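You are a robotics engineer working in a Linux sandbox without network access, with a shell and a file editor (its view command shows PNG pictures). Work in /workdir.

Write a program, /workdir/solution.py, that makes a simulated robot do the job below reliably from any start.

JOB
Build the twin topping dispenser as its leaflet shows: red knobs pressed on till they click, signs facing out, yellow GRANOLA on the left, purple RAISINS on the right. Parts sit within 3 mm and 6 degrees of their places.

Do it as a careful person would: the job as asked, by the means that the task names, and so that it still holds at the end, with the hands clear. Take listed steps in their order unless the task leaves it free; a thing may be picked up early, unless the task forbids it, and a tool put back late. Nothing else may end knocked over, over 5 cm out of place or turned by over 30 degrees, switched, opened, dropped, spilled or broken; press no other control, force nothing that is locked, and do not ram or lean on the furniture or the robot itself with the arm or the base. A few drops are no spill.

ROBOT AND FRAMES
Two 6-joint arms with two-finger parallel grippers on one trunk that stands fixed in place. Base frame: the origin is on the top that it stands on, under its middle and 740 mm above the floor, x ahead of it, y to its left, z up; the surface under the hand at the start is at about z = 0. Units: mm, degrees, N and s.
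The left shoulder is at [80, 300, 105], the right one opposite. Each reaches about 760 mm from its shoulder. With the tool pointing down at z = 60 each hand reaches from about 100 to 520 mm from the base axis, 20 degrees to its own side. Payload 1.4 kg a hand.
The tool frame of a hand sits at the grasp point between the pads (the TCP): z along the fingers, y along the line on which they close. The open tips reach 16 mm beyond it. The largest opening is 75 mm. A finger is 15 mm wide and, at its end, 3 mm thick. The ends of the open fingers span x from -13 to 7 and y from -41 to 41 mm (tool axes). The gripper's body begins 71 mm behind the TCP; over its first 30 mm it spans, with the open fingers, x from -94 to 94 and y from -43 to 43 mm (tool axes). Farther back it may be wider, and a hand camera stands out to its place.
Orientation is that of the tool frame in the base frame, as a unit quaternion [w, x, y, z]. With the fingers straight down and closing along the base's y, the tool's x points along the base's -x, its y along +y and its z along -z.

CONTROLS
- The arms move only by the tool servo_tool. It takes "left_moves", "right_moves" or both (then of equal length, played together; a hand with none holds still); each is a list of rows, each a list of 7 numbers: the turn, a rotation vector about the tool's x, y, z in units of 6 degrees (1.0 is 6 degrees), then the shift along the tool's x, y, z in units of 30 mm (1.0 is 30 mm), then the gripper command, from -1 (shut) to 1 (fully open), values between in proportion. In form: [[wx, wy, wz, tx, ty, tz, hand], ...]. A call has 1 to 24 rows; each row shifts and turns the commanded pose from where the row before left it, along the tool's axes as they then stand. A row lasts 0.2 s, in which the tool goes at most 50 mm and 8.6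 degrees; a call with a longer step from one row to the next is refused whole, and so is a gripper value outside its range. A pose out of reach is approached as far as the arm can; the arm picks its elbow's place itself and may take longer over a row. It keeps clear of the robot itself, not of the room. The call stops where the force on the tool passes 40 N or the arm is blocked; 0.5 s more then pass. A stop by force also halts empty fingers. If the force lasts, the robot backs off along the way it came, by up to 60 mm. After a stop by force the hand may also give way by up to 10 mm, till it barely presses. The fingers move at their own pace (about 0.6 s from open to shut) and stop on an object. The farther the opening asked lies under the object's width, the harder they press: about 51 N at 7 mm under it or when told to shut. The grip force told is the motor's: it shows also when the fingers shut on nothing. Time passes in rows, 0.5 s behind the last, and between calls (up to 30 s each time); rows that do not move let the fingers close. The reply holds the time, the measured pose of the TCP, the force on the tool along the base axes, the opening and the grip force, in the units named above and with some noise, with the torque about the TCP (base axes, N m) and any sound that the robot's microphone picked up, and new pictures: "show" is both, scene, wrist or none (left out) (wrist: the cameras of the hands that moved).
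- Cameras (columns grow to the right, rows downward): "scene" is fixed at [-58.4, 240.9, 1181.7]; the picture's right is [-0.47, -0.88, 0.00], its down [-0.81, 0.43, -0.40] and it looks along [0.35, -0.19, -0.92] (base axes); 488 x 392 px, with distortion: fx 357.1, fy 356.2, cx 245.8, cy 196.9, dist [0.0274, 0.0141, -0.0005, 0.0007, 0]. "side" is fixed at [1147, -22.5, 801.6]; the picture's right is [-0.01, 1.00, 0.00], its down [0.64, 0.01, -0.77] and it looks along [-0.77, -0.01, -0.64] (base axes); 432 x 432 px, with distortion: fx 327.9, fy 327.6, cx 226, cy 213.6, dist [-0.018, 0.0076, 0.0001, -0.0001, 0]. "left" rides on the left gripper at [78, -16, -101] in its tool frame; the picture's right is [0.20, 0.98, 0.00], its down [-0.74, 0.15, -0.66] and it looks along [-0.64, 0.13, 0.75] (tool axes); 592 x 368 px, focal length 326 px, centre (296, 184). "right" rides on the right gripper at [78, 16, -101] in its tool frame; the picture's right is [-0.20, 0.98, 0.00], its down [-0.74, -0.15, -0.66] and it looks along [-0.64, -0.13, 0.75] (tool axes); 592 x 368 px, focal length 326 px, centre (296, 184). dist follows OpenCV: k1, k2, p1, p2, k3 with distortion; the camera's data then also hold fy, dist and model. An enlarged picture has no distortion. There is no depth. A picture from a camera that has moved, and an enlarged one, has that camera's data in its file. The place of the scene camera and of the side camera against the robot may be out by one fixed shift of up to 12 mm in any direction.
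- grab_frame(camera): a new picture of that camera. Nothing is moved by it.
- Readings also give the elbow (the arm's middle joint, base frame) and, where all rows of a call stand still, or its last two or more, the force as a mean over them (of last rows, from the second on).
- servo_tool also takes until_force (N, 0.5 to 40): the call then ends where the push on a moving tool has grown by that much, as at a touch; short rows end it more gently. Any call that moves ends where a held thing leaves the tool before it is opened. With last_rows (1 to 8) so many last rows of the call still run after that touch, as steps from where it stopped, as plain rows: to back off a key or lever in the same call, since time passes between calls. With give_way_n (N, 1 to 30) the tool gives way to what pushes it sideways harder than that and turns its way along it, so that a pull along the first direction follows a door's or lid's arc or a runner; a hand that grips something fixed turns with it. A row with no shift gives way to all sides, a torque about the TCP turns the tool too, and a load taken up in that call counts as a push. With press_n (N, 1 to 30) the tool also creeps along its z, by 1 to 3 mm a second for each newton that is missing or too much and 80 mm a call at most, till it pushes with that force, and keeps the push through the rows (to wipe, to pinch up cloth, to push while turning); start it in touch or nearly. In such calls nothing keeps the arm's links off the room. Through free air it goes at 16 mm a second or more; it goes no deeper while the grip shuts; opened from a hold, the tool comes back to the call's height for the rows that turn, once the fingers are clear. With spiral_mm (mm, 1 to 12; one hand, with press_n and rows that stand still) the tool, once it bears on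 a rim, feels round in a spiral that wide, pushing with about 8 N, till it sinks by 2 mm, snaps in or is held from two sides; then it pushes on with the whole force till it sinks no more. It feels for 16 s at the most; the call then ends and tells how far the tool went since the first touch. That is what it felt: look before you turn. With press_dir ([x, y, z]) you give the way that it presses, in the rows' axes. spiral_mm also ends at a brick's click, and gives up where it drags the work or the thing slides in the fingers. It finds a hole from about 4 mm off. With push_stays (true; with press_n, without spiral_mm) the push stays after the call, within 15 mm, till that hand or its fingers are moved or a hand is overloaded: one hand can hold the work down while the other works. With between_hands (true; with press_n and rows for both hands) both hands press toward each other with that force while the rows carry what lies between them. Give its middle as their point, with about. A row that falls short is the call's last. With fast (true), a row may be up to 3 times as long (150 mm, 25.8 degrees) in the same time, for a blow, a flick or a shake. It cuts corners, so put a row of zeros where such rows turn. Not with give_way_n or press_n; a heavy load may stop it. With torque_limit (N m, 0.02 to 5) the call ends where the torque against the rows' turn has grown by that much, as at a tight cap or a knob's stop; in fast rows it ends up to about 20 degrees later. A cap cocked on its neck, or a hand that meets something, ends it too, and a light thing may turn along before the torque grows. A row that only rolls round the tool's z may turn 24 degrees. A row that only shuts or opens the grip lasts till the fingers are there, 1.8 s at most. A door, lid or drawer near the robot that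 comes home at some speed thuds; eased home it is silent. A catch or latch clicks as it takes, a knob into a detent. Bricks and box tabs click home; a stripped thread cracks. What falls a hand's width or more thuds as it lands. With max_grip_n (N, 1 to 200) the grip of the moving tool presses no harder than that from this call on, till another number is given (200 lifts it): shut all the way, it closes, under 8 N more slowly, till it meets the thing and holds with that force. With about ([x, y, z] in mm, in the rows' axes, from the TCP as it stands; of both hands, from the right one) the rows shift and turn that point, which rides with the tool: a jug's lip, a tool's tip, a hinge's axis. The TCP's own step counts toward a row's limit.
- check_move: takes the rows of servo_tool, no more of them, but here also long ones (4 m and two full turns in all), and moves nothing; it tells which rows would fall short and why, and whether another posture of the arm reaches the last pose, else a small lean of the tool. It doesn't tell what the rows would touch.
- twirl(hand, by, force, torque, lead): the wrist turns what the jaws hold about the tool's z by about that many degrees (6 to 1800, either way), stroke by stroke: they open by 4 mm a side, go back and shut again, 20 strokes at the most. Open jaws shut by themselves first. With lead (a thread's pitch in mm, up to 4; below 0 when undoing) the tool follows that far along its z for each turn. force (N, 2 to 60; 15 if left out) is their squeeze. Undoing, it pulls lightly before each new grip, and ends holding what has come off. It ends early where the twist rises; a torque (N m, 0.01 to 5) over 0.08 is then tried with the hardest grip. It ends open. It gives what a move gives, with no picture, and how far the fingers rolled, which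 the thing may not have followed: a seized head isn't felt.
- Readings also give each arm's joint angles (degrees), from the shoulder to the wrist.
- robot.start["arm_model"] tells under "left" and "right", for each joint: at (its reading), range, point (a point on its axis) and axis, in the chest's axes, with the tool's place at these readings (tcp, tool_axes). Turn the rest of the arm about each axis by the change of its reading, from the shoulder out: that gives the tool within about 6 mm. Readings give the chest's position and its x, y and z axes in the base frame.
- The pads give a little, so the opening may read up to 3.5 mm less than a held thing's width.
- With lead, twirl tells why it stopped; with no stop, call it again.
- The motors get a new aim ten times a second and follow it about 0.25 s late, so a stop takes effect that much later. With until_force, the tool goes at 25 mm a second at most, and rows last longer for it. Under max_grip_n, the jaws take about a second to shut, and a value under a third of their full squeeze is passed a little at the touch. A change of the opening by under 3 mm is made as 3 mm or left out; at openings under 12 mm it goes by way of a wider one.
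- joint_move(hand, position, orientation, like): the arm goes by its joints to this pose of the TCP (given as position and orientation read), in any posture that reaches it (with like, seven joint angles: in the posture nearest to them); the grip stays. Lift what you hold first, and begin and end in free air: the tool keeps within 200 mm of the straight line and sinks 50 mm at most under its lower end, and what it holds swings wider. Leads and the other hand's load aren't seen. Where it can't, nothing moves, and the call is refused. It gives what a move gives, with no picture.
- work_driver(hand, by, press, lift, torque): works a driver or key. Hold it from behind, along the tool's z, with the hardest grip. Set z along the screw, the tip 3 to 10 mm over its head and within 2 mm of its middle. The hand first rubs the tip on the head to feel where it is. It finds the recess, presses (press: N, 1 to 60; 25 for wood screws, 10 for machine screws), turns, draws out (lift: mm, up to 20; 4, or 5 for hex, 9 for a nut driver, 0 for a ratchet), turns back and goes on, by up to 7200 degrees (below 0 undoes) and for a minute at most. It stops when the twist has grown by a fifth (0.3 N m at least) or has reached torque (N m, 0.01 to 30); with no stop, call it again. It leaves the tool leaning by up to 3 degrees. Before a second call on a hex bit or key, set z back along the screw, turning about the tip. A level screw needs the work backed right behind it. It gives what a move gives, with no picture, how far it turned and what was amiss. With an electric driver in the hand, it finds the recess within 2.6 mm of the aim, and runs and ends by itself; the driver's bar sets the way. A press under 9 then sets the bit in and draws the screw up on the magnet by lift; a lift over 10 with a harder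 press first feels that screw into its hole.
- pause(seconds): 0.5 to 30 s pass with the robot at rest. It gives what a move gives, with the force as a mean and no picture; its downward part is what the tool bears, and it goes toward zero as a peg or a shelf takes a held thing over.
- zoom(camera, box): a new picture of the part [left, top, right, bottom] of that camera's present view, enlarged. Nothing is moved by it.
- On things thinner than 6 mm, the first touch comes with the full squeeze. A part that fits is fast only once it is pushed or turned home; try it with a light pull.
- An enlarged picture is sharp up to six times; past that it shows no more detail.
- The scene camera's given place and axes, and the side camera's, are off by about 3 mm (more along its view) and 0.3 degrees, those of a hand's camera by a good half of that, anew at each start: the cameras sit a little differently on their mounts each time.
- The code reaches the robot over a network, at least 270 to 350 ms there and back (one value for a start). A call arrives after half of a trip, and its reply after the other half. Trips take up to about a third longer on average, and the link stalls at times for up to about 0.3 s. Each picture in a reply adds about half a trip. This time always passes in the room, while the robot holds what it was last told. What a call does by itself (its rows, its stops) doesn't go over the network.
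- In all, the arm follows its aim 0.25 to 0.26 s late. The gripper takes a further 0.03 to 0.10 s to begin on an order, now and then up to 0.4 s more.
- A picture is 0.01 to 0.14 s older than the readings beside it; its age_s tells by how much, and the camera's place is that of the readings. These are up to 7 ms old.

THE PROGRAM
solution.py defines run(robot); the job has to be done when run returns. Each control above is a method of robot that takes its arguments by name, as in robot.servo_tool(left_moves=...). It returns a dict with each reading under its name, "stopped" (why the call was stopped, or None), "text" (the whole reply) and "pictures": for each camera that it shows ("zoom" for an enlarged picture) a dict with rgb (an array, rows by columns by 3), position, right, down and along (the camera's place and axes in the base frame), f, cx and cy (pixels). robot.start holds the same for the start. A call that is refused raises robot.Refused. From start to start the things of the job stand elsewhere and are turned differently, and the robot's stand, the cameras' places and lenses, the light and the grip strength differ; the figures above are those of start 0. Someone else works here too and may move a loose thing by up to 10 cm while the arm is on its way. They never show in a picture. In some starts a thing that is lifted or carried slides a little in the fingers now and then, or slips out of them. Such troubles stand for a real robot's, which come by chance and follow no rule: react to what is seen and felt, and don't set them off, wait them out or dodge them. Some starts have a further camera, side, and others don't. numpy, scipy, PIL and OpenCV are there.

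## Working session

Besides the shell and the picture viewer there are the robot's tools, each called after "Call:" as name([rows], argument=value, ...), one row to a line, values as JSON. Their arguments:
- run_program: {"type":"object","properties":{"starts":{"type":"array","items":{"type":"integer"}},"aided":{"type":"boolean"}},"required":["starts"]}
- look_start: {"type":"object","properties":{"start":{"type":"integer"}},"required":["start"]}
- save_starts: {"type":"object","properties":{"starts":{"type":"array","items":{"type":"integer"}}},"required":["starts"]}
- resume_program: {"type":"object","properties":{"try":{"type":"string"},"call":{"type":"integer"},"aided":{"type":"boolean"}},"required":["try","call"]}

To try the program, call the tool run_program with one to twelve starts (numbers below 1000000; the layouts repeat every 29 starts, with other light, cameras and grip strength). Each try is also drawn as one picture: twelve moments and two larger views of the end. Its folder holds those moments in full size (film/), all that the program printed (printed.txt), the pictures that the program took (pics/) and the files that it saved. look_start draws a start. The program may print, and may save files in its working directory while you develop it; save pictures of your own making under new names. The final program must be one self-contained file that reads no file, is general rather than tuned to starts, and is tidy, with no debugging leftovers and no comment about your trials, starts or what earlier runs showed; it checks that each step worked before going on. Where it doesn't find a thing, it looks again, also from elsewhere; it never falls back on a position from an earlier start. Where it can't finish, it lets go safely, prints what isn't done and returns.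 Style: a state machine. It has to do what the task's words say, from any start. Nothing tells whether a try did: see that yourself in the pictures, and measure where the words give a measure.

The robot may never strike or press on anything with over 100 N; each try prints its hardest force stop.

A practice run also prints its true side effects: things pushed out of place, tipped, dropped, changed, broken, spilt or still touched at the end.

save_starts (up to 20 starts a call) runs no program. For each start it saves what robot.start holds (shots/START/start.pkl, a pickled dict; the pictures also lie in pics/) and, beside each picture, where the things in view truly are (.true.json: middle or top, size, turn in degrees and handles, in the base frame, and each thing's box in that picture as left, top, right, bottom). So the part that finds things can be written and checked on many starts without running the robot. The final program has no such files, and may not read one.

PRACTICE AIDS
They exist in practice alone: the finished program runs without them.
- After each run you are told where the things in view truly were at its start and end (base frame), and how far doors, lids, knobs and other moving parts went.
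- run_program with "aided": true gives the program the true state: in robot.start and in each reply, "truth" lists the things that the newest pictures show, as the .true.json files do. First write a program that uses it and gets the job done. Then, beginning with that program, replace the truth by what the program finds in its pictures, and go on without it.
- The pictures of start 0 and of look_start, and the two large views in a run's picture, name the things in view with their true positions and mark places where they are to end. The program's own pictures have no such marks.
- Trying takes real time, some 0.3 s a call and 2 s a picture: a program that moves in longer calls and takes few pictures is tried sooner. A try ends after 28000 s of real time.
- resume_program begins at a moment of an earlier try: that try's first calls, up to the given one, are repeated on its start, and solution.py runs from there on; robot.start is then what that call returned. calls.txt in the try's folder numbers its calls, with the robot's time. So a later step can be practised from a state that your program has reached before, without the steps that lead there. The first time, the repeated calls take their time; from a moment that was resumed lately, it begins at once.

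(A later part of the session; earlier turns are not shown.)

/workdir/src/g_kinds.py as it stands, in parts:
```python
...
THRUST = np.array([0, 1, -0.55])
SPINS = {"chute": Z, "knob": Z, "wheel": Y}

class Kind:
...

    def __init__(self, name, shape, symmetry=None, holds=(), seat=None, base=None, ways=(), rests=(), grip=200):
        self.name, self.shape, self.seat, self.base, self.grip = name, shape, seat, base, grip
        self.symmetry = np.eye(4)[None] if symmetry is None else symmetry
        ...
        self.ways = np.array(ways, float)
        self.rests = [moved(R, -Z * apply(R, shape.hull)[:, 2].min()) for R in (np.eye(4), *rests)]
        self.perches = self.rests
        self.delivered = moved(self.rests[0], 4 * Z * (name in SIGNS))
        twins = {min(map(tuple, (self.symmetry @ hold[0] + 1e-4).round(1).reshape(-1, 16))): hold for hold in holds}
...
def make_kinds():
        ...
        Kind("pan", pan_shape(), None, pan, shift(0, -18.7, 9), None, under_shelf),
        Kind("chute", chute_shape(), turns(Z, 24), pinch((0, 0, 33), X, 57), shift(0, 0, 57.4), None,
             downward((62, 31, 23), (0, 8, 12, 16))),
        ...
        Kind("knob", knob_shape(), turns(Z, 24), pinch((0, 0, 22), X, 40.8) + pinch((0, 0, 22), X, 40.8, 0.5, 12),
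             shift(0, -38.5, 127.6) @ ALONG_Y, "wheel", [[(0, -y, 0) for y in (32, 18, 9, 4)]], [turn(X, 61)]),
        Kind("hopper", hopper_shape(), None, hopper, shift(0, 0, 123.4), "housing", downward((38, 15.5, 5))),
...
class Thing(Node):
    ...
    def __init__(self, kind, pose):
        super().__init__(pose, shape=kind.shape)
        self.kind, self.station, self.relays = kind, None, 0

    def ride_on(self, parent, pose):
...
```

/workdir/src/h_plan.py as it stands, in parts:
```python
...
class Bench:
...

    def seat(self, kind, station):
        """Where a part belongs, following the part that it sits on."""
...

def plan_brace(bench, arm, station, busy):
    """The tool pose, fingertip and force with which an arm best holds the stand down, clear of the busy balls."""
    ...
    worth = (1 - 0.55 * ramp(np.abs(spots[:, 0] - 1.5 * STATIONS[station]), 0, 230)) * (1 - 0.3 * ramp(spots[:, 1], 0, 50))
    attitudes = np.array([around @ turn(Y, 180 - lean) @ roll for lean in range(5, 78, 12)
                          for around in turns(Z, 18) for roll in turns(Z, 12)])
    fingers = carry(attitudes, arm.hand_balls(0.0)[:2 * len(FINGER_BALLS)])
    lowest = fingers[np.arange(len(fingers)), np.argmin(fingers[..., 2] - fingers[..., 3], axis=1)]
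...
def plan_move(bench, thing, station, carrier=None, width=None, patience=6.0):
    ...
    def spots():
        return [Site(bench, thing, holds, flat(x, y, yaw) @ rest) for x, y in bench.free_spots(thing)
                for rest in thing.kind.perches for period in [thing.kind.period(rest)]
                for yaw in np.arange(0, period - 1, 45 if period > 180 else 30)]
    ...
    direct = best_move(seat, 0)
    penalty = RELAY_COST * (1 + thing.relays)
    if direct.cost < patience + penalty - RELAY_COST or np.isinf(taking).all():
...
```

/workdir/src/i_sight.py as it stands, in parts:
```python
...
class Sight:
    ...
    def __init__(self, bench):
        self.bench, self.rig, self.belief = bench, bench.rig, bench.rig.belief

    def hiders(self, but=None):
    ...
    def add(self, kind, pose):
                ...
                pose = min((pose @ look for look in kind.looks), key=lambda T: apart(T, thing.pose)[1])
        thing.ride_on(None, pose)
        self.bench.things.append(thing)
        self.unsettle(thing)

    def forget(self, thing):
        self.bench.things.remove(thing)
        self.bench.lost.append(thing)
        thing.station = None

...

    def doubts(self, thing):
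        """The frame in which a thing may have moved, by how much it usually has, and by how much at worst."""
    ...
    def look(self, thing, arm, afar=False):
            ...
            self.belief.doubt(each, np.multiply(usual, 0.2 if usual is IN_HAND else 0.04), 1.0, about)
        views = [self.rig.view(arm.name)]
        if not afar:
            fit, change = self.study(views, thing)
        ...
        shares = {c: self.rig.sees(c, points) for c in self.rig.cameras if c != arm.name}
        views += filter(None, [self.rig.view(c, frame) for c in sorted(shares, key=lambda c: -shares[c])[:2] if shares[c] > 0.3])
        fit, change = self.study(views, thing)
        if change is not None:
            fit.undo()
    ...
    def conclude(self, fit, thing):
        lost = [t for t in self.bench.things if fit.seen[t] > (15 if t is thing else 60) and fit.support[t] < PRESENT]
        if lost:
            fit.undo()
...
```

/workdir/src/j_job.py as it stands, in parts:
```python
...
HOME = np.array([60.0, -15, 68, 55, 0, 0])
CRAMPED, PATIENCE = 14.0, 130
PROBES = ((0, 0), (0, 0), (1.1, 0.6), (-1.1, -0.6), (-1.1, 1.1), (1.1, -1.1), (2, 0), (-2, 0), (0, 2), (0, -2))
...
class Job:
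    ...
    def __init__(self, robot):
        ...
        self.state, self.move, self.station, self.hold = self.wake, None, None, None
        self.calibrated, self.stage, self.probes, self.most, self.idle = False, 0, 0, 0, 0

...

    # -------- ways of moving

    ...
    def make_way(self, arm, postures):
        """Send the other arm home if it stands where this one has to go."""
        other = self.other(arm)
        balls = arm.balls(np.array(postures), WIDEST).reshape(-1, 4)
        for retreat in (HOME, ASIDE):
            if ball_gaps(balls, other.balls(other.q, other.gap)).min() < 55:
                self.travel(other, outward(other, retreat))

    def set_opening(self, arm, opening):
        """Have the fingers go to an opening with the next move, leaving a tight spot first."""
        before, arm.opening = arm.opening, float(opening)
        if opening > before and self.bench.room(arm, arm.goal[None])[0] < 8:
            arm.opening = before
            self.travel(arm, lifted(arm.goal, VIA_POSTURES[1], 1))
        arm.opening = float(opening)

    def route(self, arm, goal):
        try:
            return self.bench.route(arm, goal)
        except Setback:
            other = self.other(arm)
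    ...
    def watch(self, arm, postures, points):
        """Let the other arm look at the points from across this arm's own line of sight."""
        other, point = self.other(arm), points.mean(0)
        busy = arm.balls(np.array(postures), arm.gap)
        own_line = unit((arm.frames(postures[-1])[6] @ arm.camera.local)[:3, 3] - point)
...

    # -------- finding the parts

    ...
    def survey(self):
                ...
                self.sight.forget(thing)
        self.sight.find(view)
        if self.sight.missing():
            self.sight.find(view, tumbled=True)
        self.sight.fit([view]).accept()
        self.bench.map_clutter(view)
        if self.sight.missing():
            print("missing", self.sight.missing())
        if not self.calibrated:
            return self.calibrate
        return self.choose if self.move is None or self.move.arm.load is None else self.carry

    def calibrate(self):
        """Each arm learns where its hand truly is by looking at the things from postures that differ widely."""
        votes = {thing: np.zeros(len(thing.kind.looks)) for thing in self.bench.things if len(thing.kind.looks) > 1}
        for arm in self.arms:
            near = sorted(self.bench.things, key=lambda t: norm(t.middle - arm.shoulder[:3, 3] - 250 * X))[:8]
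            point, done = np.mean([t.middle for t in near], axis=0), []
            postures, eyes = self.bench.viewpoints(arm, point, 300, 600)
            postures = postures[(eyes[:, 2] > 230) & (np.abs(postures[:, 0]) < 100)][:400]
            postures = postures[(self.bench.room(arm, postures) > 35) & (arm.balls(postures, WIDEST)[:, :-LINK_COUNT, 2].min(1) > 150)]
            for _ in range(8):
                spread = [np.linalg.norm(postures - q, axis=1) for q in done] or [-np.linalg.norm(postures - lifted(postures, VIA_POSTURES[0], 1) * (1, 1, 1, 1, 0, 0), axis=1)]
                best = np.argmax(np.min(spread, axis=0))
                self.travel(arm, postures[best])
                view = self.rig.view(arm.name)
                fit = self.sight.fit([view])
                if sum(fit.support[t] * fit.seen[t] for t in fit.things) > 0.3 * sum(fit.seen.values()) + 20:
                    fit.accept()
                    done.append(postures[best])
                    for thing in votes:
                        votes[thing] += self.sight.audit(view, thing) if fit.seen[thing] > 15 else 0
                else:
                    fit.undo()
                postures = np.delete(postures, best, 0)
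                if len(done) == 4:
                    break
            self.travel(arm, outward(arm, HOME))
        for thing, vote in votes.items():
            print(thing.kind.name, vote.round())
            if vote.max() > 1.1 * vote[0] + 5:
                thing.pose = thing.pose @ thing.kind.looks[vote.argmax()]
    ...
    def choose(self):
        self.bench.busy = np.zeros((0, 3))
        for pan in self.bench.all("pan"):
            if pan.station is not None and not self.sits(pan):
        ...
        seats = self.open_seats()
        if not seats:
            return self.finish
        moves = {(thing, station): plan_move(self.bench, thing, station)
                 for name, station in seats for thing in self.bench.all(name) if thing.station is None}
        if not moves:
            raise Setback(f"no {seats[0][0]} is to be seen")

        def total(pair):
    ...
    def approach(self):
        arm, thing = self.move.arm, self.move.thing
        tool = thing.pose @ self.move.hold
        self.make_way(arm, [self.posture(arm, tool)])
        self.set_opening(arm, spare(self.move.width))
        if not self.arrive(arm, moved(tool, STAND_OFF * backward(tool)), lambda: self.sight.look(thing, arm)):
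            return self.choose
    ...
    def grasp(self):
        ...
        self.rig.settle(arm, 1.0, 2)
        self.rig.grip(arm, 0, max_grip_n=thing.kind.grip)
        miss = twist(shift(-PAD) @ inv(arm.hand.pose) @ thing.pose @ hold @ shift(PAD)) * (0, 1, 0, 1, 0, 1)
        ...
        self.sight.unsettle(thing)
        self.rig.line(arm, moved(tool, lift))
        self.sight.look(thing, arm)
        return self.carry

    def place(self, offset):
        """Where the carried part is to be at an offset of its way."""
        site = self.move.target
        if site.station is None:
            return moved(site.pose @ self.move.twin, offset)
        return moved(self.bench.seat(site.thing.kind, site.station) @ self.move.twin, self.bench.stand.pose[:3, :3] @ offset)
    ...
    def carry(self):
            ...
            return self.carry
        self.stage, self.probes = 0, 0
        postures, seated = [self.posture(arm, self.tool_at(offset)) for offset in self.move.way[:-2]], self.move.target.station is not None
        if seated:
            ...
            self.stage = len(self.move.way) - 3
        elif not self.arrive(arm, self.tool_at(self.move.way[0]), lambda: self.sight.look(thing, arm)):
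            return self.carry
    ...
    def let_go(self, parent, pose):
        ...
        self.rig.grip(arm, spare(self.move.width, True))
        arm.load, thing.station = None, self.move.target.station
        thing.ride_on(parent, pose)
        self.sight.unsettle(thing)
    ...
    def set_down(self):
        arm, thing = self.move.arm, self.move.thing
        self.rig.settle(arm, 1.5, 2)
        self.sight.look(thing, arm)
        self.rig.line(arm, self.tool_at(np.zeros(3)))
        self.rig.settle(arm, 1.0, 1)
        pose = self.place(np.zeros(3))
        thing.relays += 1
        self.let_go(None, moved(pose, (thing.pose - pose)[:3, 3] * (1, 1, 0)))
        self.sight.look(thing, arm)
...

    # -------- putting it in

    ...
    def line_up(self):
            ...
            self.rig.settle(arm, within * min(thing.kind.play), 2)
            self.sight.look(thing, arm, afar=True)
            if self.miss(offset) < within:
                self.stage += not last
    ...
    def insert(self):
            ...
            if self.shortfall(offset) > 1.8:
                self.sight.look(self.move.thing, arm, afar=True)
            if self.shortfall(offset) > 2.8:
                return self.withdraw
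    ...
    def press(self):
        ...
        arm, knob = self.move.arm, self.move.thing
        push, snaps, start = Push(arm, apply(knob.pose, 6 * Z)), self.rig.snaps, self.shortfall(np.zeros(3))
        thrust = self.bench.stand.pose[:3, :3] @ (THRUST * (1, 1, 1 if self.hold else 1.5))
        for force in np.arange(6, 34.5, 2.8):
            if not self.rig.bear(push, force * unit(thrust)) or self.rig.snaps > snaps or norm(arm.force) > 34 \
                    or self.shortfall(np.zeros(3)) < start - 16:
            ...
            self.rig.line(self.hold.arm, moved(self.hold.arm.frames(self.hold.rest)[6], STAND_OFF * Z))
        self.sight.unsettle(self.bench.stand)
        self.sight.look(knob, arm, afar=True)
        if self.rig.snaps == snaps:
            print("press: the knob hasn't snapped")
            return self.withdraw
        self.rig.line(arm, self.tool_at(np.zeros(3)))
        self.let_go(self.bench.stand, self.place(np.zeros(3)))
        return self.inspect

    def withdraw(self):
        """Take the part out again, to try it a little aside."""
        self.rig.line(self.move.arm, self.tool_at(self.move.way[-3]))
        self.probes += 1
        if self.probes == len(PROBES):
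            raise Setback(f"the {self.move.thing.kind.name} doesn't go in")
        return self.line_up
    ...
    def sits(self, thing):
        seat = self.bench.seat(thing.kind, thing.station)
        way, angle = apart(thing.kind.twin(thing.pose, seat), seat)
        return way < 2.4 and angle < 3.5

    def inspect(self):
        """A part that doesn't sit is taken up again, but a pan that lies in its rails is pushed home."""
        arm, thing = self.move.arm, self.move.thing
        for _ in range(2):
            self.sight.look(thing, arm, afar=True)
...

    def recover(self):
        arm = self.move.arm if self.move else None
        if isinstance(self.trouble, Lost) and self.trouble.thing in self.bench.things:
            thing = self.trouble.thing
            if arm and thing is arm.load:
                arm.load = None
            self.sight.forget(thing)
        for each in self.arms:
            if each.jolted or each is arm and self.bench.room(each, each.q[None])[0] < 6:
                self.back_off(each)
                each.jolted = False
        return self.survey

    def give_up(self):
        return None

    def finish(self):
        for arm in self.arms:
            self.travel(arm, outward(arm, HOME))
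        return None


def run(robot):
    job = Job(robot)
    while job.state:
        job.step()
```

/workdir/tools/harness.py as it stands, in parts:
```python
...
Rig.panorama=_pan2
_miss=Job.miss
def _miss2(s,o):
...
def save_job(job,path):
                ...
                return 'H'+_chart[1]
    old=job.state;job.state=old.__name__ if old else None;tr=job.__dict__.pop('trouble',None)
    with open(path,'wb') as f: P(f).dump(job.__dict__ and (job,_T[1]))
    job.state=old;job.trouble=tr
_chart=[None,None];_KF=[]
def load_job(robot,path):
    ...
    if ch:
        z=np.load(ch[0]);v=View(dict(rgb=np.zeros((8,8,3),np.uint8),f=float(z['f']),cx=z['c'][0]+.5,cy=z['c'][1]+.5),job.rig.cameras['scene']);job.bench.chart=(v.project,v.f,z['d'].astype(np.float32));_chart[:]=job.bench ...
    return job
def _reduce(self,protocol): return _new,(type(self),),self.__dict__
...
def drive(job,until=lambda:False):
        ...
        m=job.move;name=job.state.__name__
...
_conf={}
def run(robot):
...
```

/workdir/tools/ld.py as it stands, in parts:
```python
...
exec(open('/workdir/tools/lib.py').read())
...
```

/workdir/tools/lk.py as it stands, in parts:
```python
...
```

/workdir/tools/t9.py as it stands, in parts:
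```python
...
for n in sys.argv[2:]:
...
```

```bash
cd /workdir
cat > /tmp/s.py <<'EOF'
exec(open('/workdir/tools/ld.py').read())
ims=[]
for run in ('018_start3','018_start0','018_start6','018_start7'):
    best={}
    for f in sorted(glob.glob(f'runs/{run}/look*.pkl'))[:120:2]:
        job,views,sus=load_look(run,int(f[-7:-4]))
        for v in views:
            for t in job.bench.things:
                if t.kind.name in SIGNS:
                    e=apply(inv(t.pose),v.camera.pose[:3,3])-(0,0,18);side=np.sign(e[1])
                    g=np.array([(x,side*2.4,z) for z in (10,22,34) for x in (-23,0,23)],float);P=apply(t.pose,g)
                    if len(unhidden(v,P,job.sight.hiders(t)))<8: continue
                    res=v.f/norm(e)*abs(unit(e)[1])
                    if res>best.get((t.kind.name,side),(0,))[0]:
                        G=np.moveaxis(np.mgrid[40:-4:-.33,-29:29:.33],0,-1);G=np.dstack([G[...,1]*-side,np.full(G.shape[:2],side*2),G[...,0]])
                        m=v.project(apply(t.pose,G))[0].astype(np.float32);im=cv2.remap(v.rgb,m,None,cv2.INTER_LINEAR)[...,::-1].copy()
                        cv2.putText(im,'%+d %.1f'%(side,res),(2,10),0,.4,(255,255,255),1);best[t.kind.name,side]=res,im
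    ims+=[b[1] for k,b in sorted(best.items())]
mont(ims,'/workdir/v/a.png',5)
EOF
python /tmp/s.py; bash tools/all29.sh tools/t3.py hopper granola raisins cover | sed 's/  */ /g'
```

```text
 0 hop:ll2/r5 gra:rr3d21/r3d21 cov:l14/r0 5s
 1 hop:rr1/r4 gra:XXX/XXX cov:r0/XXX 4s
 2 hop:r4/rr1 gra:r7d18/rr3d21 cov:r0/r0 4s
 3 hop:l2/rl1 gra:rl3d21/ll3d21 cov:l0/r0 5s
 4 hop:rr1/r5 gra:rr2d21/rr2d21 cov:r0/r0 4s
 5 hop:l1/rr2 gra:r4d21/r6d21 cov:l5/r1 2s
 6 hop:lr1/r1 gra:rr2d21/rr2d21 cov:r0/r0 4s
 7 hop:l5/r1 gra:r4d21/rr4d21 cov:r1/r0 1s
 8 hop:lr2/rr2 gra:r5d21/r4d21 cov:l2/r1 5s
 9 hop:rrr1/rrr1 gra:rr3d21/rr3d21 cov:r0/r0 12s
10 hop:lr1/rr3 gra:r3d21/l19d21 cov:l16/r1 6s
11 hop:l2/rr1 gra:r3d21/r3d21 cov:r0/r0 2s
12 hop:l4/r1 gra:lr2d21/l3d21 cov:l1/r0 1s
13 hop:l3/rl1 gra:r4d21/l4d21 cov:l0/r0 3s
14 hop:r2/l1 gra:ll3d21/ll3d21 cov:l0/l0 2s
15 hop:l4/r2 gra:rl2d21/r4d21 cov:l0/r0 1s
16 hop:rl1/lr1 gra:rr2d21/r4d21 cov:r0/l5 6s
17 hop:rr1/ll2 gra:rr4d21/rr3d21 cov:r0/l14 7s
18 hop:l4/rr1 gra:r3d21/rr3d21 cov:r2/r0 3s
19 hop:r2/rr1 gra:rr3d21/rr3d21 cov:r0/r0 3s
20 hop:ll2/r2 gra:rl2d21/r3d21 cov:l0/r0 4s
21 hop:lr2/r7 gra:ll3d21/r3d21 cov:l0/r0 6s
22 hop:rr1/l2 gra:lr4d21/ll3d21 cov:r0/l3 4s
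23 hop:l1/rr2 gra:r3d21/r5d21 cov:l16/r0 4s
24 hop:r1/lr1 gra:rl3d21/rr3d21 cov:r0/l0 5s
25 hop:l1/r1 gra:rl3d21/r3d21 cov:l0/r0 1s
26 hop:l3/rr2 gra:rr3d21/rr4d18 cov:l16/r0 5s
27 hop:r4/rr1 gra:r4d21/rr3d21 cov:l16/r0 5s
28 hop:lr2/rr2 gra:l3d21/l3d21 cov:l0/r0 5s
```

View /workdir/v/a.png

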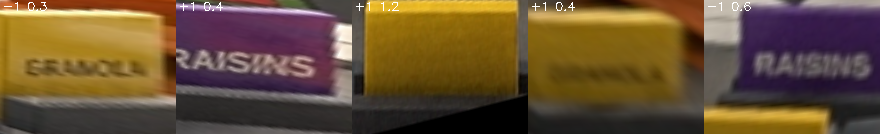

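```bash
cd /workdir; cat > /tmp/e.py <<'EOF'
exec(open('/workdir/tools/sub.py').read())
# ---- kinds
sub('g','''SPINS = {''','''FALLS = {"pan": [(182.9, 0)], "chute": [(180, 0), (76.2, 0)], "housing": [(180, 0), (90, 0), (0, 90)], "wheel": [(-58, 0)],
         "knob": [(61, 0), (180, 0)], "hopper": [(180, 0), (-90, 0), (0, 90), (0, -90), (96, 0)],
         "granola": [(90, 0), (-90, 0)], "raisins": [(90, 0), (-90, 0)], "cover": [(151, 0), (180, 0)]}
SPINS = {''')
sub('g','''base=None, ways=(), rests=(), grip=200):
        self.name, self.shape, self.seat, self.base, self.grip = name, shape, seat, base, grip''','''base=None, ways=()):
        self.name, self.shape, self.seat, self.base = name, shape, seat, base''')
sub('g','''        self.rests = [moved(R, -Z * apply(R, shape.hull)[:, 2].min()) for R in (np.eye(4), *rests)]
        self.perches = self.rests
''','''        rests = [turn(X, a) @ turn(Y, b) for a, b in [(0, 0), *FALLS.get(name, [])]]
        self.rests = [moved(R, -Z * apply(R, shape.hull)[:, 2].min()) for R in rests]
        self.perches = self.rests[:2 if name == "knob" else 1]
''')
sub('g','''(32, 18, 9, 4)]], [turn(X, 61)]),''','''(32, 18, 9, 4)]]),''')
sub('g','''pinch((0, 0, 33), X, 57), shift''','''pinch((0, 0, 33), X, 57) + pinch((0, 0, 17), X, 43.4, 2), shift''')
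sub('g','''        self.kind, self.station, self.relays = kind, None, 0
''','''        self.kind, self.station, self.relays, self.tumbled, self.unread = kind, None, 0, False, False
''')
# ---- plan
sub('h','''for rest in thing.kind.perches for period in [thing.kind.period(rest)]''','''for rest in (thing.kind.rests if thing.tumbled else thing.kind.perches) for period in [thing.kind.period(rest)]''')
sub('h','''    penalty = RELAY_COST * (1 + thing.relays)''','''    penalty = RELAY_COST * (1 + thing.relays + 2 * (thing.kind.name in SIGNS))''')
sub('h','''def plan_brace(''','''def attitudes_down():
    return np.array([around @ turn(Y, 180 - lean) @ roll for lean in range(5, 78, 12)
                     for around in turns(Z, 18) for roll in turns(Z, 12)])


def plan_drop(bench, arm):
    """A tool pose in which the load, however it hangs, is as upright as may be and just above a free spot."""
    load, attitudes = arm.load, attitudes_down()
    hang = attitudes @ load.local
    bottom = carry(hang, skin_balls(load.shape))[..., 2].min(1)
    hand = carry(attitudes, arm.hand_balls(arm.gap + 12))
    lowest = np.minimum((hand[..., 2] - hand[..., 3]).min(1) - 2, bottom)
    middles = hang[:, :2, :3] @ load.shape.middle + hang[:, :2, 3]
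    tools = np.concatenate([moved(attitudes, np.c_[spot - middles, 2 - lowest]) for spot in bench.free_spots(load)])
    cost = np.resize(0.3 * (bottom - lowest) - 10 * hang[:, 2, 2], len(tools))
    q = arm.solve(np.stack([tools, moved(tools, STAND_OFF * Z)], 1))
    order = np.argsort(cost)
    order = order[leeway(q[order]).min(1) > 5][:300]
    order = order[bench.room(arm, q[order, 1]) > 12]
    if not len(order):
        raise Setback(f"there is no place for the {load.kind.name}")
    return tools[order[0]]


def plan_brace(''')
sub('h','''    attitudes = np.array([around @ turn(Y, 180 - lean) @ roll for lean in range(5, 78, 12)
                          for around in turns(Z, 18) for roll in turns(Z, 12)])
    fingers''','''    attitudes = attitudes_down()
    fingers''')
sub('h','''    def seat(self, kind''','''    def vantage(self, arm, points, near, far, liking, postures=None):
        """The cost of the best posture from which the arm's camera sees the points, and that posture. Liking rates
        the lines of sight; the other arm is to be left room for its postures."""
        other, point = self.rig.arms[OTHER[arm.name]], points.mean(0)
        busy = other.balls(np.array([other.goal] if postures is None else postures), other.gap)
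        q, eyes = self.viewpoints(arm, point, near, far)
        if self.rig.sees(arm.name, point + 40 * np.vstack([np.eye(3), -np.eye(3)])) > 0.9 and postures is not None:
            q, eyes = np.vstack([q, arm.goal]), np.vstack([eyes, arm.camera.pose[:3, 3]])
        way = np.linalg.norm(q - arm.goal, axis=1)
        cost = np.linalg.norm(eyes - point, axis=1) / far - liking(unit(eyes - point)) + np.minimum(way / 40, 0.6) + way / 400 \\
            + np.maximum(150 - SIDE[arm.name] * eyes[:, 1], 0) / 200 * (postures is not None)
        index = np.argsort(cost)[:500]
        index = index[ball_gaps(arm.balls(q[index], arm.gap)[:, ::3], busy.reshape(-1, 4)[::3]).min(1, initial=999) > 75][:200]
        index = index[self.room(arm, q[index]) > 30][:60]
        blockers = np.vstack([busy[-1], FURNITURE])
        costs = [cost[k] - 4 * self.exposure(eyes[k], points, blockers, other.load) / len(points) for k in index]
        return (min(costs), q[index[np.argmin(costs)]]) if costs else (np.inf, arm.goal)

    def seat(self, kind''')
# ---- sight
sub('i','''        thing.ride_on(None, pose)
''','''        thing.ride_on(None, pose)
        thing.tumbled, thing.unread = pose[2, 2] < 0.9, kind.name in SIGNS
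''')
sub('i','''    def doubts(self''','''    def lettering(self, view, sign):
        """Which face of a sign the view shows (-1 front, 1 back), and how much its middle differs from its plain top."""
        face = np.sign(apply(inv(sign.pose), view.camera.pose[:3, 3])[1])
        bands = []
        for heights in ((15.5, 17, 18.5, 20), (27, 29, 31)):
            points = apply(sign.pose, np.array([(x, 2.3 * face, z) for x in np.arange(-18, 18.1, 0.75) for z in heights]))
            u, v = view.project(points[unhidden(view, points, self.hiders(sign))])[0].round().astype(int).T
            if len(u) < 0.5 * len(points):
                return face, None
            bands.append(view.levels()[v, u].mean(1))
        middle, top = (np.ptp(np.percentile(band, (12, 88))) for band in bands)
        return face, middle - top

    def doubts(self''')
sub('i','''        views += filter(None, [self.rig.view(c, frame) for c in sorted(shares, key=lambda c: -shares[c])[:2] if shares[c] > 0.3])
        fit, change''','''        views += filter(None, [self.rig.view(c, frame) for c in sorted(shares, key=lambda c: -shares[c])[:2] if shares[c] > 0.3])
        self.views = views
        fit, change''')
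sub('i','''        views = [self.rig.view(arm.name)]
''','''        views = self.views = [self.rig.view(arm.name)]
''')
sub('i','''        self.views = views
''','')
sub('i','''        self.bench, self.rig, self.belief = bench, bench.rig, bench.rig.belief
''','''        self.bench, self.rig, self.belief, self.views = bench, bench.rig, bench.rig.belief, []
''')
sub('i','''        lost = [t for t in self.bench.things if fit.seen[t] > (15 if t is thing else 60) and fit.support[t] < PRESENT]''',
'''        lost = [t for t in self.bench.things if fit.seen[t] > (15 if t is thing else 60) and fit.support[t] < PRESENT
                and (t is thing or t.parent is None)]''')
# ---- job
sub('j','''CRAMPED, PATIENCE = 14.0, 130''','''CRAMPED, PATIENCE, MISHAPS = 14.0, 160, 16
LETTERED = 9.0''')
sub('j','''        self.calibrated, self.stage''','''        self.calibrated, self.stage, self.probes, self.most, self.idle, self.mishaps, self.fumbles = False, 0, 0, 0, 0, 0, 0
        self.blind_spots, self.unchecked, self.reviews = [], [], 0

    def step(self):
        placed = sum(t.station is not None for t in self.bench.things) if self.state == self.choose else 0
        if placed > self.most:
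            self.most, self.idle, self.mishaps = placed, 0, 0
        self.idle += 1
        if self.idle > PATIENCE or self.mishaps > MISHAPS:
            self.state = self.give_up
        try:
            self.state = self.state()
        except Exception as setback:
            self.note(setback)
            self.state = self.recover

    def note(self, setback):
        print(f"{self.state.__name__}: {setback}")
        self.trouble, self.mishaps, self.fumbles = setback, self.mishaps + 1, self.fumbles + 1

    @property
    def carrier(self):
        return next((arm for arm in self.arms if arm.load is not None), None)

''','    # -------- ways of moving')
sub('j','''        other, point = self.other(arm), points.mean(0)
''','''        other = self.other(arm)
        own_line = unit((arm.frames(postures[-1])[6] @ arm.camera.local)[:3, 3] - points.mean(0))
        q = self.bench.vantage(other, points, 220, 720,
                               lambda lines: -2 * (lines @ own_line) ** 2 - 1.5 * np.abs(lines[:, 2] - 0.35), postures)[1]
        if norm(q - other.goal) > 0.1:
            self.travel(other, q)
        self.make_way(arm, postures)

    def face(self, points, near, far, liking):
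        """Bring the camera of whichever free arm does it best before the points. Gives that arm."""
        options = [(*self.bench.vantage(arm, points, near, far, liking), arm) for arm in self.arms if arm.load is None]
        cost, q, arm = min(options, key=lambda option: option[0])
        if np.isfinite(cost):
            self.set_opening(arm, WIDEST)
            self.travel(arm, q)
        return arm

''','    # -------- finding the parts')
sub('j','''        self.sight.find(view)
        if self.sight.missing():''','''        self.sight.find(view)
        if self.sight.missing() and self.calibrated:
            self.sight.find(view, tumbled=True)
        self.sight.fit([view]).accept()
        self.bench.map_clutter(view)
        hidden = points[~view.shows(points + 15 * Z) & (ball_gaps(np.c_[points, np.full(len(points), 25)], FURNITURE) > 0)]
        near = hidden[np.argsort(np.linalg.norm(hidden - (250, 0, 0), axis=1))]
        self.blind_spots = [t.middle * (1, 1, 0) for t in self.bench.lost] + list(near[:len(near) // 2]) + list(table_points(230))
        if self.carrier and not self.carrier.load.carried:
            self.carrier.load = None
        if not self.calibrated:
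            return self.calibrate
        if self.carrier:
            return self.carry if self.carrier.load in self.bench.things and self.fumbles < 3 else self.lay_aside
        return self.choose

    def search(self):
        """Look for what is missing from close by: where it was, where the scene camera is blind, and then all over."""
        if not self.blind_spots:
            raise Setback(f"no {' and no '.join(self.sight.missing())} is to be seen")
        spot = self.blind_spots.pop(0)
        arm = self.face(spot + 45 * COMPASS + 15 * Z, 260, 480, lambda lines: 2 * lines[:, 2])
        view = self.rig.view(arm.name)
        for tumbled in (False, True):
            self.sight.find(view, tumbled)
        self.sight.fit([view]).accept()
        spots = np.reshape(self.blind_spots, (-1, 3))
        seen = [k for k in unhidden(view, spots + 15 * Z, self.sight.hiders()) if norm(spots[k] - spot) < 130]
        self.blind_spots = list(np.delete(spots, seen, 0))
        return self.choose

    def read_signs(self):
        """Tell the lettered face of each sign from the plain one."""
        sign = next(t for t in self.bench.things if t.unread)
        face = apply(sign.pose, np.array([(x, y, z) for x in (-18, 0, 18) for y in (-3, 3) for z in (16, 30)], float))
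        arm = self.face(face, 130, 330, lambda lines: 4 * np.minimum(np.abs(lines @ sign.pose[:3, 1]), 0.75))
        self.sight.look(sign, arm)
        side, contrast = self.sight.lettering(self.sight.views[0], sign)
        print("lettering", sign.kind.name, side, contrast)
        if contrast is not None:
            sign.unread = False
            if (contrast > LETTERED) == (side > 0):
                sign.pose = sign.pose @ HALF_TURN
        return self.choose

''','    def calibrate(self)')
sub('j','''                    for thing in votes:''','''                    self.sight.find(view)
                    for thing in votes:''')
sub('j','''        if not seats:
            return self.finish
        moves = {(thing, station): plan_move(self.bench, thing, station)
                 for name, station in seats for thing in self.bench.all(name) if thing.station is None}
        if not moves:
            raise Setback(f"no {seats[0][0]} is to be seen")
''','''        if not seats and "stand" not in self.sight.missing():
            return self.review
        if {"stand", *(name for name, _ in seats)} & {*self.sight.missing()}:
            return self.search
        if seats[0][0] in SIGNS and any(t.unread for t in self.bench.things):
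            return self.read_signs
        moves = {(thing, station): plan_move(self.bench, thing, station)
                 for name, station in seats for thing in self.bench.all(name) if thing.station is None}
''')
sub('j','''        self.bench.busy = np.zeros((0, 3))
        for pan in self.bench.all("pan"):''','''        self.bench.busy, self.fumbles = np.zeros((0, 3)), 0
        for pan in self.bench.all("pan") if self.bench.all("stand") else []:''')
sub('j','''max_grip_n=thing.kind.grip)''','''max_grip_n=200)''')
sub('j','''        self.rig.grip(arm, 0, max_grip_n=200)''','''        self.rig.grip(arm, 0)''')
sub('j','''        self.rig.line(arm, moved(tool, lift))
        self.sight.look(thing, arm)
        return self.carry
''','''        self.rig.line(arm, moved(tool, lift))
        return self.carry

    def check_load(self, afar=False):
        arm = self.carrier
        if abs(arm.gap + 1.5 - self.move.width) > 7:
            raise Lost(arm.load)
        self.sight.look(arm.load, arm, afar)
''')
sub('j','''        arm, thing = self.move.arm, self.move.thing
        self.move = plan_move(self.bench, thing, self.station, arm, self.move.width, self.move.cost + 3)
        if not np.isfinite(self.move.cost):
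            raise Setback(f"the {thing.kind.name} can't be put down")
''','''        arm, thing = self.carrier, self.carrier.load
        self.check_load()
        move = plan_move(self.bench, thing, self.station, arm, self.move.width, self.move.cost + 3)
        if not np.isfinite(move.cost):
            return self.lay_aside
        self.move = move
''')
sub('j','''self.tool_at(self.move.way[0]), lambda: self.sight.look(thing, arm)):''','''self.tool_at(self.move.way[0]), self.check_load):''')
sub('j','''        self.rig.settle(arm, 1.5, 2)
        self.sight.look(thing, arm)
        self.rig.line(arm, self.tool_at(np.zeros(3)))''','''        self.rig.settle(arm, 1.5, 2)
        self.check_load()
        self.rig.line(arm, self.tool_at(np.zeros(3)))''')
sub('j','''        thing.relays += 1
''','''        thing.relays, thing.tumbled = thing.relays + 1, thing.tumbled and pose[2, 2] < 0.9
''')
sub('j','''    # -------- putting it in''','''    def lay_aside(self):
        """Put down a part that can't be put in as it is held, and find it anew."""
        arm, thing = self.carrier, self.carrier.load
        tool = plan_drop(self.bench, arm)
        self.travel(arm, self.posture(arm, moved(tool, STAND_OFF * Z)))
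        self.rig.line(arm, tool)
        self.rig.grip(arm, spare(arm.gap))
        arm.load = None
        thing.ride_on(None, thing.pose)
        self.sight.forget(thing)
        self.rig.line(arm, moved(tool, STAND_OFF * backward(tool)))
        return self.survey

    # -------- putting it in''')
sub('j','''            self.sight.look(thing, arm, afar=True)
            if self.miss(offset) < within:''','''            self.check_load(afar=True)
            if self.miss(offset) < within:''')
sub('j','''                self.sight.look(self.move.thing, arm, afar=True)
            if self.shortfall(offset) > 2.8:''','''                self.check_load(afar=True)
            if self.shortfall(offset) > 2.8:''')
sub('j','''        self.sight.unsettle(self.bench.stand)
        self.sight.look(knob, arm, afar=True)
        if self.rig.snaps == snaps:
            print("press: the knob hasn't snapped")
            return self.withdraw
        self.rig.line(arm, self.tool_at(np.zeros(3)))
        self.let_go(self.bench.stand, self.place(np.zeros(3)))
        return self.inspect
''','''        self.sight.unsettle(self.bench.stand)
        if self.rig.snaps == snaps:
            print("press: the knob hasn't snapped")
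            self.check_load(afar=True)
            return self.withdraw
        return self.leave_knob

    def leave_knob(self):
        """A knob that has snapped is never taken again, for its wheel would come with it."""
        self.move.thing.fast = True
        self.sight.look(self.move.thing, self.move.arm, afar=True)
        self.rig.line(self.move.arm, self.tool_at(np.zeros(3)))
        self.let_go(self.bench.stand, self.move.thing.pose)
        return self.choose
''')
sub('j','''        self.move.thing.fast = True
''','')
sub('j','''        return way < 2.4 and angle < 3.5''','''        return way < 2.6 and angle < 4.5''')
sub('j','''    def recover(self):''','''    def recover(self):
        arm = self.move.arm if self.move else None
        if self.carrier and self.carrier.load.kind.name == "knob" and self.rig.snaps > self.snaps:
            self.let_go(self.bench.stand, self.place(np.zeros(3)))
        elif isinstance(self.trouble, Lost):
            self.sight.forget(self.trouble.thing)
        for each in self.arms:
            if each.jolted or each is arm and self.bench.room(each, each.q[None])[0] < 6:
                each.jolted = False
                self.back_off(each)
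        return self.survey

    def review(self):
        """Look over the parts that could have been nudged since they were put in."""
        self.reviews += 1
        for station in range(2):
            parts = [t for t in self.bench.things if t.station == station and t.kind.name in ("pan", "cover", *SIGNS)]
            front = -self.bench.stand.pose[:3, 1]
            arm = self.face(np.vstack([apply(t.pose, t.shape.skin[:12]) for t in parts]), 330, 650,
                            lambda lines: 2 * lines @ unit(front + 0.5 * Z))
            for thing in parts:
                self.sight.look(thing, arm, afar=True)
                if not self.sits(thing) and self.reviews < 3:
                    self.move, self.station = None, station
                    return self.judge(thing)
        return self.finish

    def give_up(self):
        seats = self.open_seats()
        print(f"not done: {', '.join(name for name, _ in seats)} and the steps that follow" if seats else "not checked to the end")
        for step in [self.lay_aside] * bool(self.carrier) + [self.finish]:
            try:
                step()
            except Exception as setback:
                self.note(setback)

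    def finish(self):
        for arm in self.arms:
            self.travel(arm, outward(arm, HOME))


''','def run(robot)')
sub('j','''        seat = self.bench.seat(thing.kind, thing.station)
        error = twist''','''        return self.judge(thing)

    def judge(self, thing):
        """A part that doesn't sit is taken up again, but a pan that lies in its rails is pushed home."""
        seat = self.bench.seat(thing.kind, thing.station)
        error = twist''')
sub('j','''        """A part that doesn't sit is taken up again, but a pan that lies in its rails is pushed home."""
        arm, thing = self.move.arm, self.move.thing
''','''        arm, thing = self.move.arm, self.move.thing
''')
sub('j','''        push, snaps, start = Push(arm, apply(knob.pose, 6 * Z)), self.rig.snaps, self.shortfall(np.zeros(3))''','''        push, start = Push(arm, apply(knob.pose, 6 * Z)), self.shortfall(np.zeros(3))''')
sub('j','''self.rig.snaps > snaps or''','''self.rig.snaps > self.snaps or''')
sub('j','''self.rig.snaps == snaps:''','''self.rig.snaps == self.snaps:''')
sub('j','''        self.stage, self.probes = 0, 0
''','''        self.stage, self.probes, self.snaps = 0, 0, self.rig.snaps
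''')
sub('j','''        self.blind_spots, self.unchecked, self.reviews = [], [], 0''','''        self.blind_spots, self.reviews, self.snaps = [], 0, np.inf''')
sub('j','''        arm.load, thing.station = None, self.move.target.station
''','''        arm.load, thing.station, self.snaps = None, self.move.target.station, np.inf
''')
sub('i','''        self.bench.things.remove(thing)
        self.bench.lost.append(thing)
''','''        if thing in self.bench.things:
            self.bench.things.remove(thing)
            self.bench.lost.append(thing)
''')
# harness
sub('tools/harness.py','''_miss=Job.miss''','''_note=Job.note
def _note2(s,e):
    if not isinstance(e,Setback): log('CRASH',traceback.format_exc()[-900:]);_conf['crashes']=_conf.get('crashes',0)+1
    if _conf.get('crashes',0)>2: raise TimeUp()
    _note(s,e)
Job.note=_note2
_miss=Job.miss''')
sub('tools/harness.py','''    old=job.state;job.state=old.__name__ if old else None;''','''    job.sight.views,vs=[],job.sight.views
    old=job.state;job.state=old.__name__ if old else None;''')
sub('tools/harness.py','''    job.state=old;job.trouble=tr''','''    job.state=old;job.trouble=tr;job.sight.views=vs''')
sub('tools/harness.py','''    if ch:
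        z=np.load''','''    for k,v in dict(hold=None,mishaps=0,fumbles=0,blind_spots=[],reviews=0,snaps=np.inf).items(): job.__dict__.setdefault(k,v)
    job.rig.__dict__.setdefault('snaps',0);job.sight.views=[]
    for t in job.bench.things: t.__dict__.setdefault('tumbled',False);t.__dict__.setdefault('unread',t.kind.name in SIGNS)
    if ch:
        z=np.load''')
sub('tools/harness.py',"name not in('choose','survey','finish')","name not in('choose','survey','finish','search','read_signs','review')")
EOF
python /tmp/e.py; sed -n '/def survey/,/def search/p' src/j_job.py; grep -n "c1167\|c1162" runs/027_start3/log.txt | head -3; ls runs/027_start3/job*
```

```text
    def survey(self):
        """With the arms out of the way, find the things that are new or no longer where they were."""
        for arm in self.arms:
            goal = outward(arm, ASIDE if arm.load is None else HOME)
            if norm(arm.goal - goal) > 1:
                self.travel(arm, goal)
        points = table_points(40)
        view = self.rig.panorama("scene", np.vstack([points, points[points[:, 0] > 500] + 260 * Z]), 0.8)
        if self.bench.things:
            fit = self.sight.fit([view])
            fit.undo()
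            for thing in [t for t in self.bench.things if t.parent is None and fit.seen[t] > 12 and fit.support[t] < 0.3]:
                self.sight.forget(thing)
        self.sight.find(view)
        if self.sight.missing() and self.calibrated:
            self.sight.find(view, tumbled=True)
        self.sight.fit([view]).accept()
        self.bench.map_clutter(view)
        hidden = points[~view.shows(points + 15 * Z) & (ball_gaps(np.c_[points, np.full(len(points), 25)], FURNITURE) > 0)]
        near = hidden[np.argsort(np.linalg.norm(hidden - (250, 0, 0), axis=1))]
        self.blind_spots = [t.middle * (1, 1, 0) for t in self.bench.lost] + list(near[:len(near) // 2]) + list(table_points(230))
        if self.carrier and not self.carrier.load.carried:
            self.carrier.load = None
        if not self.calibrated:
            return self.calibrate
        if self.carrier:
            return self.carry if self.carrier.load in self.bench.things and self.fumbles < 3 else self.lay_aside
        return self.choose

    def search(self):
115:1532.6 c1162   look22 ri 0.2s d [-0.0 -0.0  0.0  0.0  0.0  0.0] *196/0.74 whe 26/0.34
118:1538.2 c1167 == press knob left st 1  cost 0.7 w 41 [  0.0 -32.0   0.0] [ 0.0 -4.0  0.0] cpu 17
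runs/027_start3/job1034.pkl
runs/027_start3/job1036.pkl
runs/027_start3/job1057.pkl
runs/027_start3/job1059.pkl
runs/027_start3/job1070.pkl
runs/027_start3/job1096.pkl
runs/027_start3/job1111.pkl
runs/027_start3/job1124.pkl
runs/027_start3/job1138.pkl
runs/027_start3/job1144.pkl
runs/027_start3/job1148.pkl
runs/027_start3/job1157.pkl
runs/027_start3/job1159.pkl
runs/027_start3/job1167.pkl
runs/027_start3/job1196.pkl
runs/027_start3/job1210.pkl
runs/027_start3/job1223.pkl
runs/027_start3/job1237.pkl
runs/027_start3/job1251.pkl
runs/027_start3/job1265.pkl
runs/027_start3/job1279.pkl
runs/027_start3/job1293.pkl
runs/027_start3/job1307.pkl
runs/027_start3/job1311.pkl
runs/027_start3/job1318.pkl
runs/027_start3/job1330.pkl
runs/027_start3/job1334.pkl
runs/027_start3/job1338.pkl
runs/027_start3/job1342.pkl
runs/027_start3/job1346.pkl
runs/027_start3/job1350.pkl
runs/027_start3/job1354.pkl
runs/027_start3/job1358.pkl
runs/027_start3/job1362.pkl
runs/027_start3/job1366.pkl
runs/027_start3/job1370.pkl
runs/027_start3/job1374.pkl
runs/027_start3/job1378.pkl
runs/027_start3/job1382.pkl
runs/027_start3/job1386.pkl
runs/027_start3/job1390.pkl
runs/027_start3/job1394.pkl
runs/027_start3/job1398.pkl
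runs/027_start3/job1402.pkl
runs/027_start3/job1406.pkl
runs/027_start3/job1410.pkl
runs/027_start3/job1414.pkl
runs/027_start3/job1418.pkl
runs/027_start3/job1422.pkl
runs/027_start3/job1426.pkl
runs/027_start3/job1430.pkl
runs/027_start3/job1434.pkl
runs/027_start3/job1438.pkl
runs/027_start3/job_end.pkl
```

```bash
cd /workdir; tools/mk.sh "dict(tmax=2100)"; cat > tools/sm.sh <<'EOF'
#!/bin/bash
# sm.sh run : summary (prints, sounds, stops, crashes) of each log
for d in /workdir/runs/$1*; do echo "--- $(basename $d) $(tail -1 <(grep -v ' END ' $d/log.txt) | cut -c1-60)"; grep "PRINT\|HEARD\|STOP\|CRASH\|TIMEUP\|Error" $d/log.txt | grep -v "PRINT [a-z]* \[" | sed 's/PRINT //;s/HEARD heard://;s/  */ /g;s/\.[0-9] c[0-9]*//' | cut -c1-110 | head -${2:-40} | tr '\n' '|'; echo; done
EOF
chmod +x tools/sm.sh
```

```text
(no output)
```

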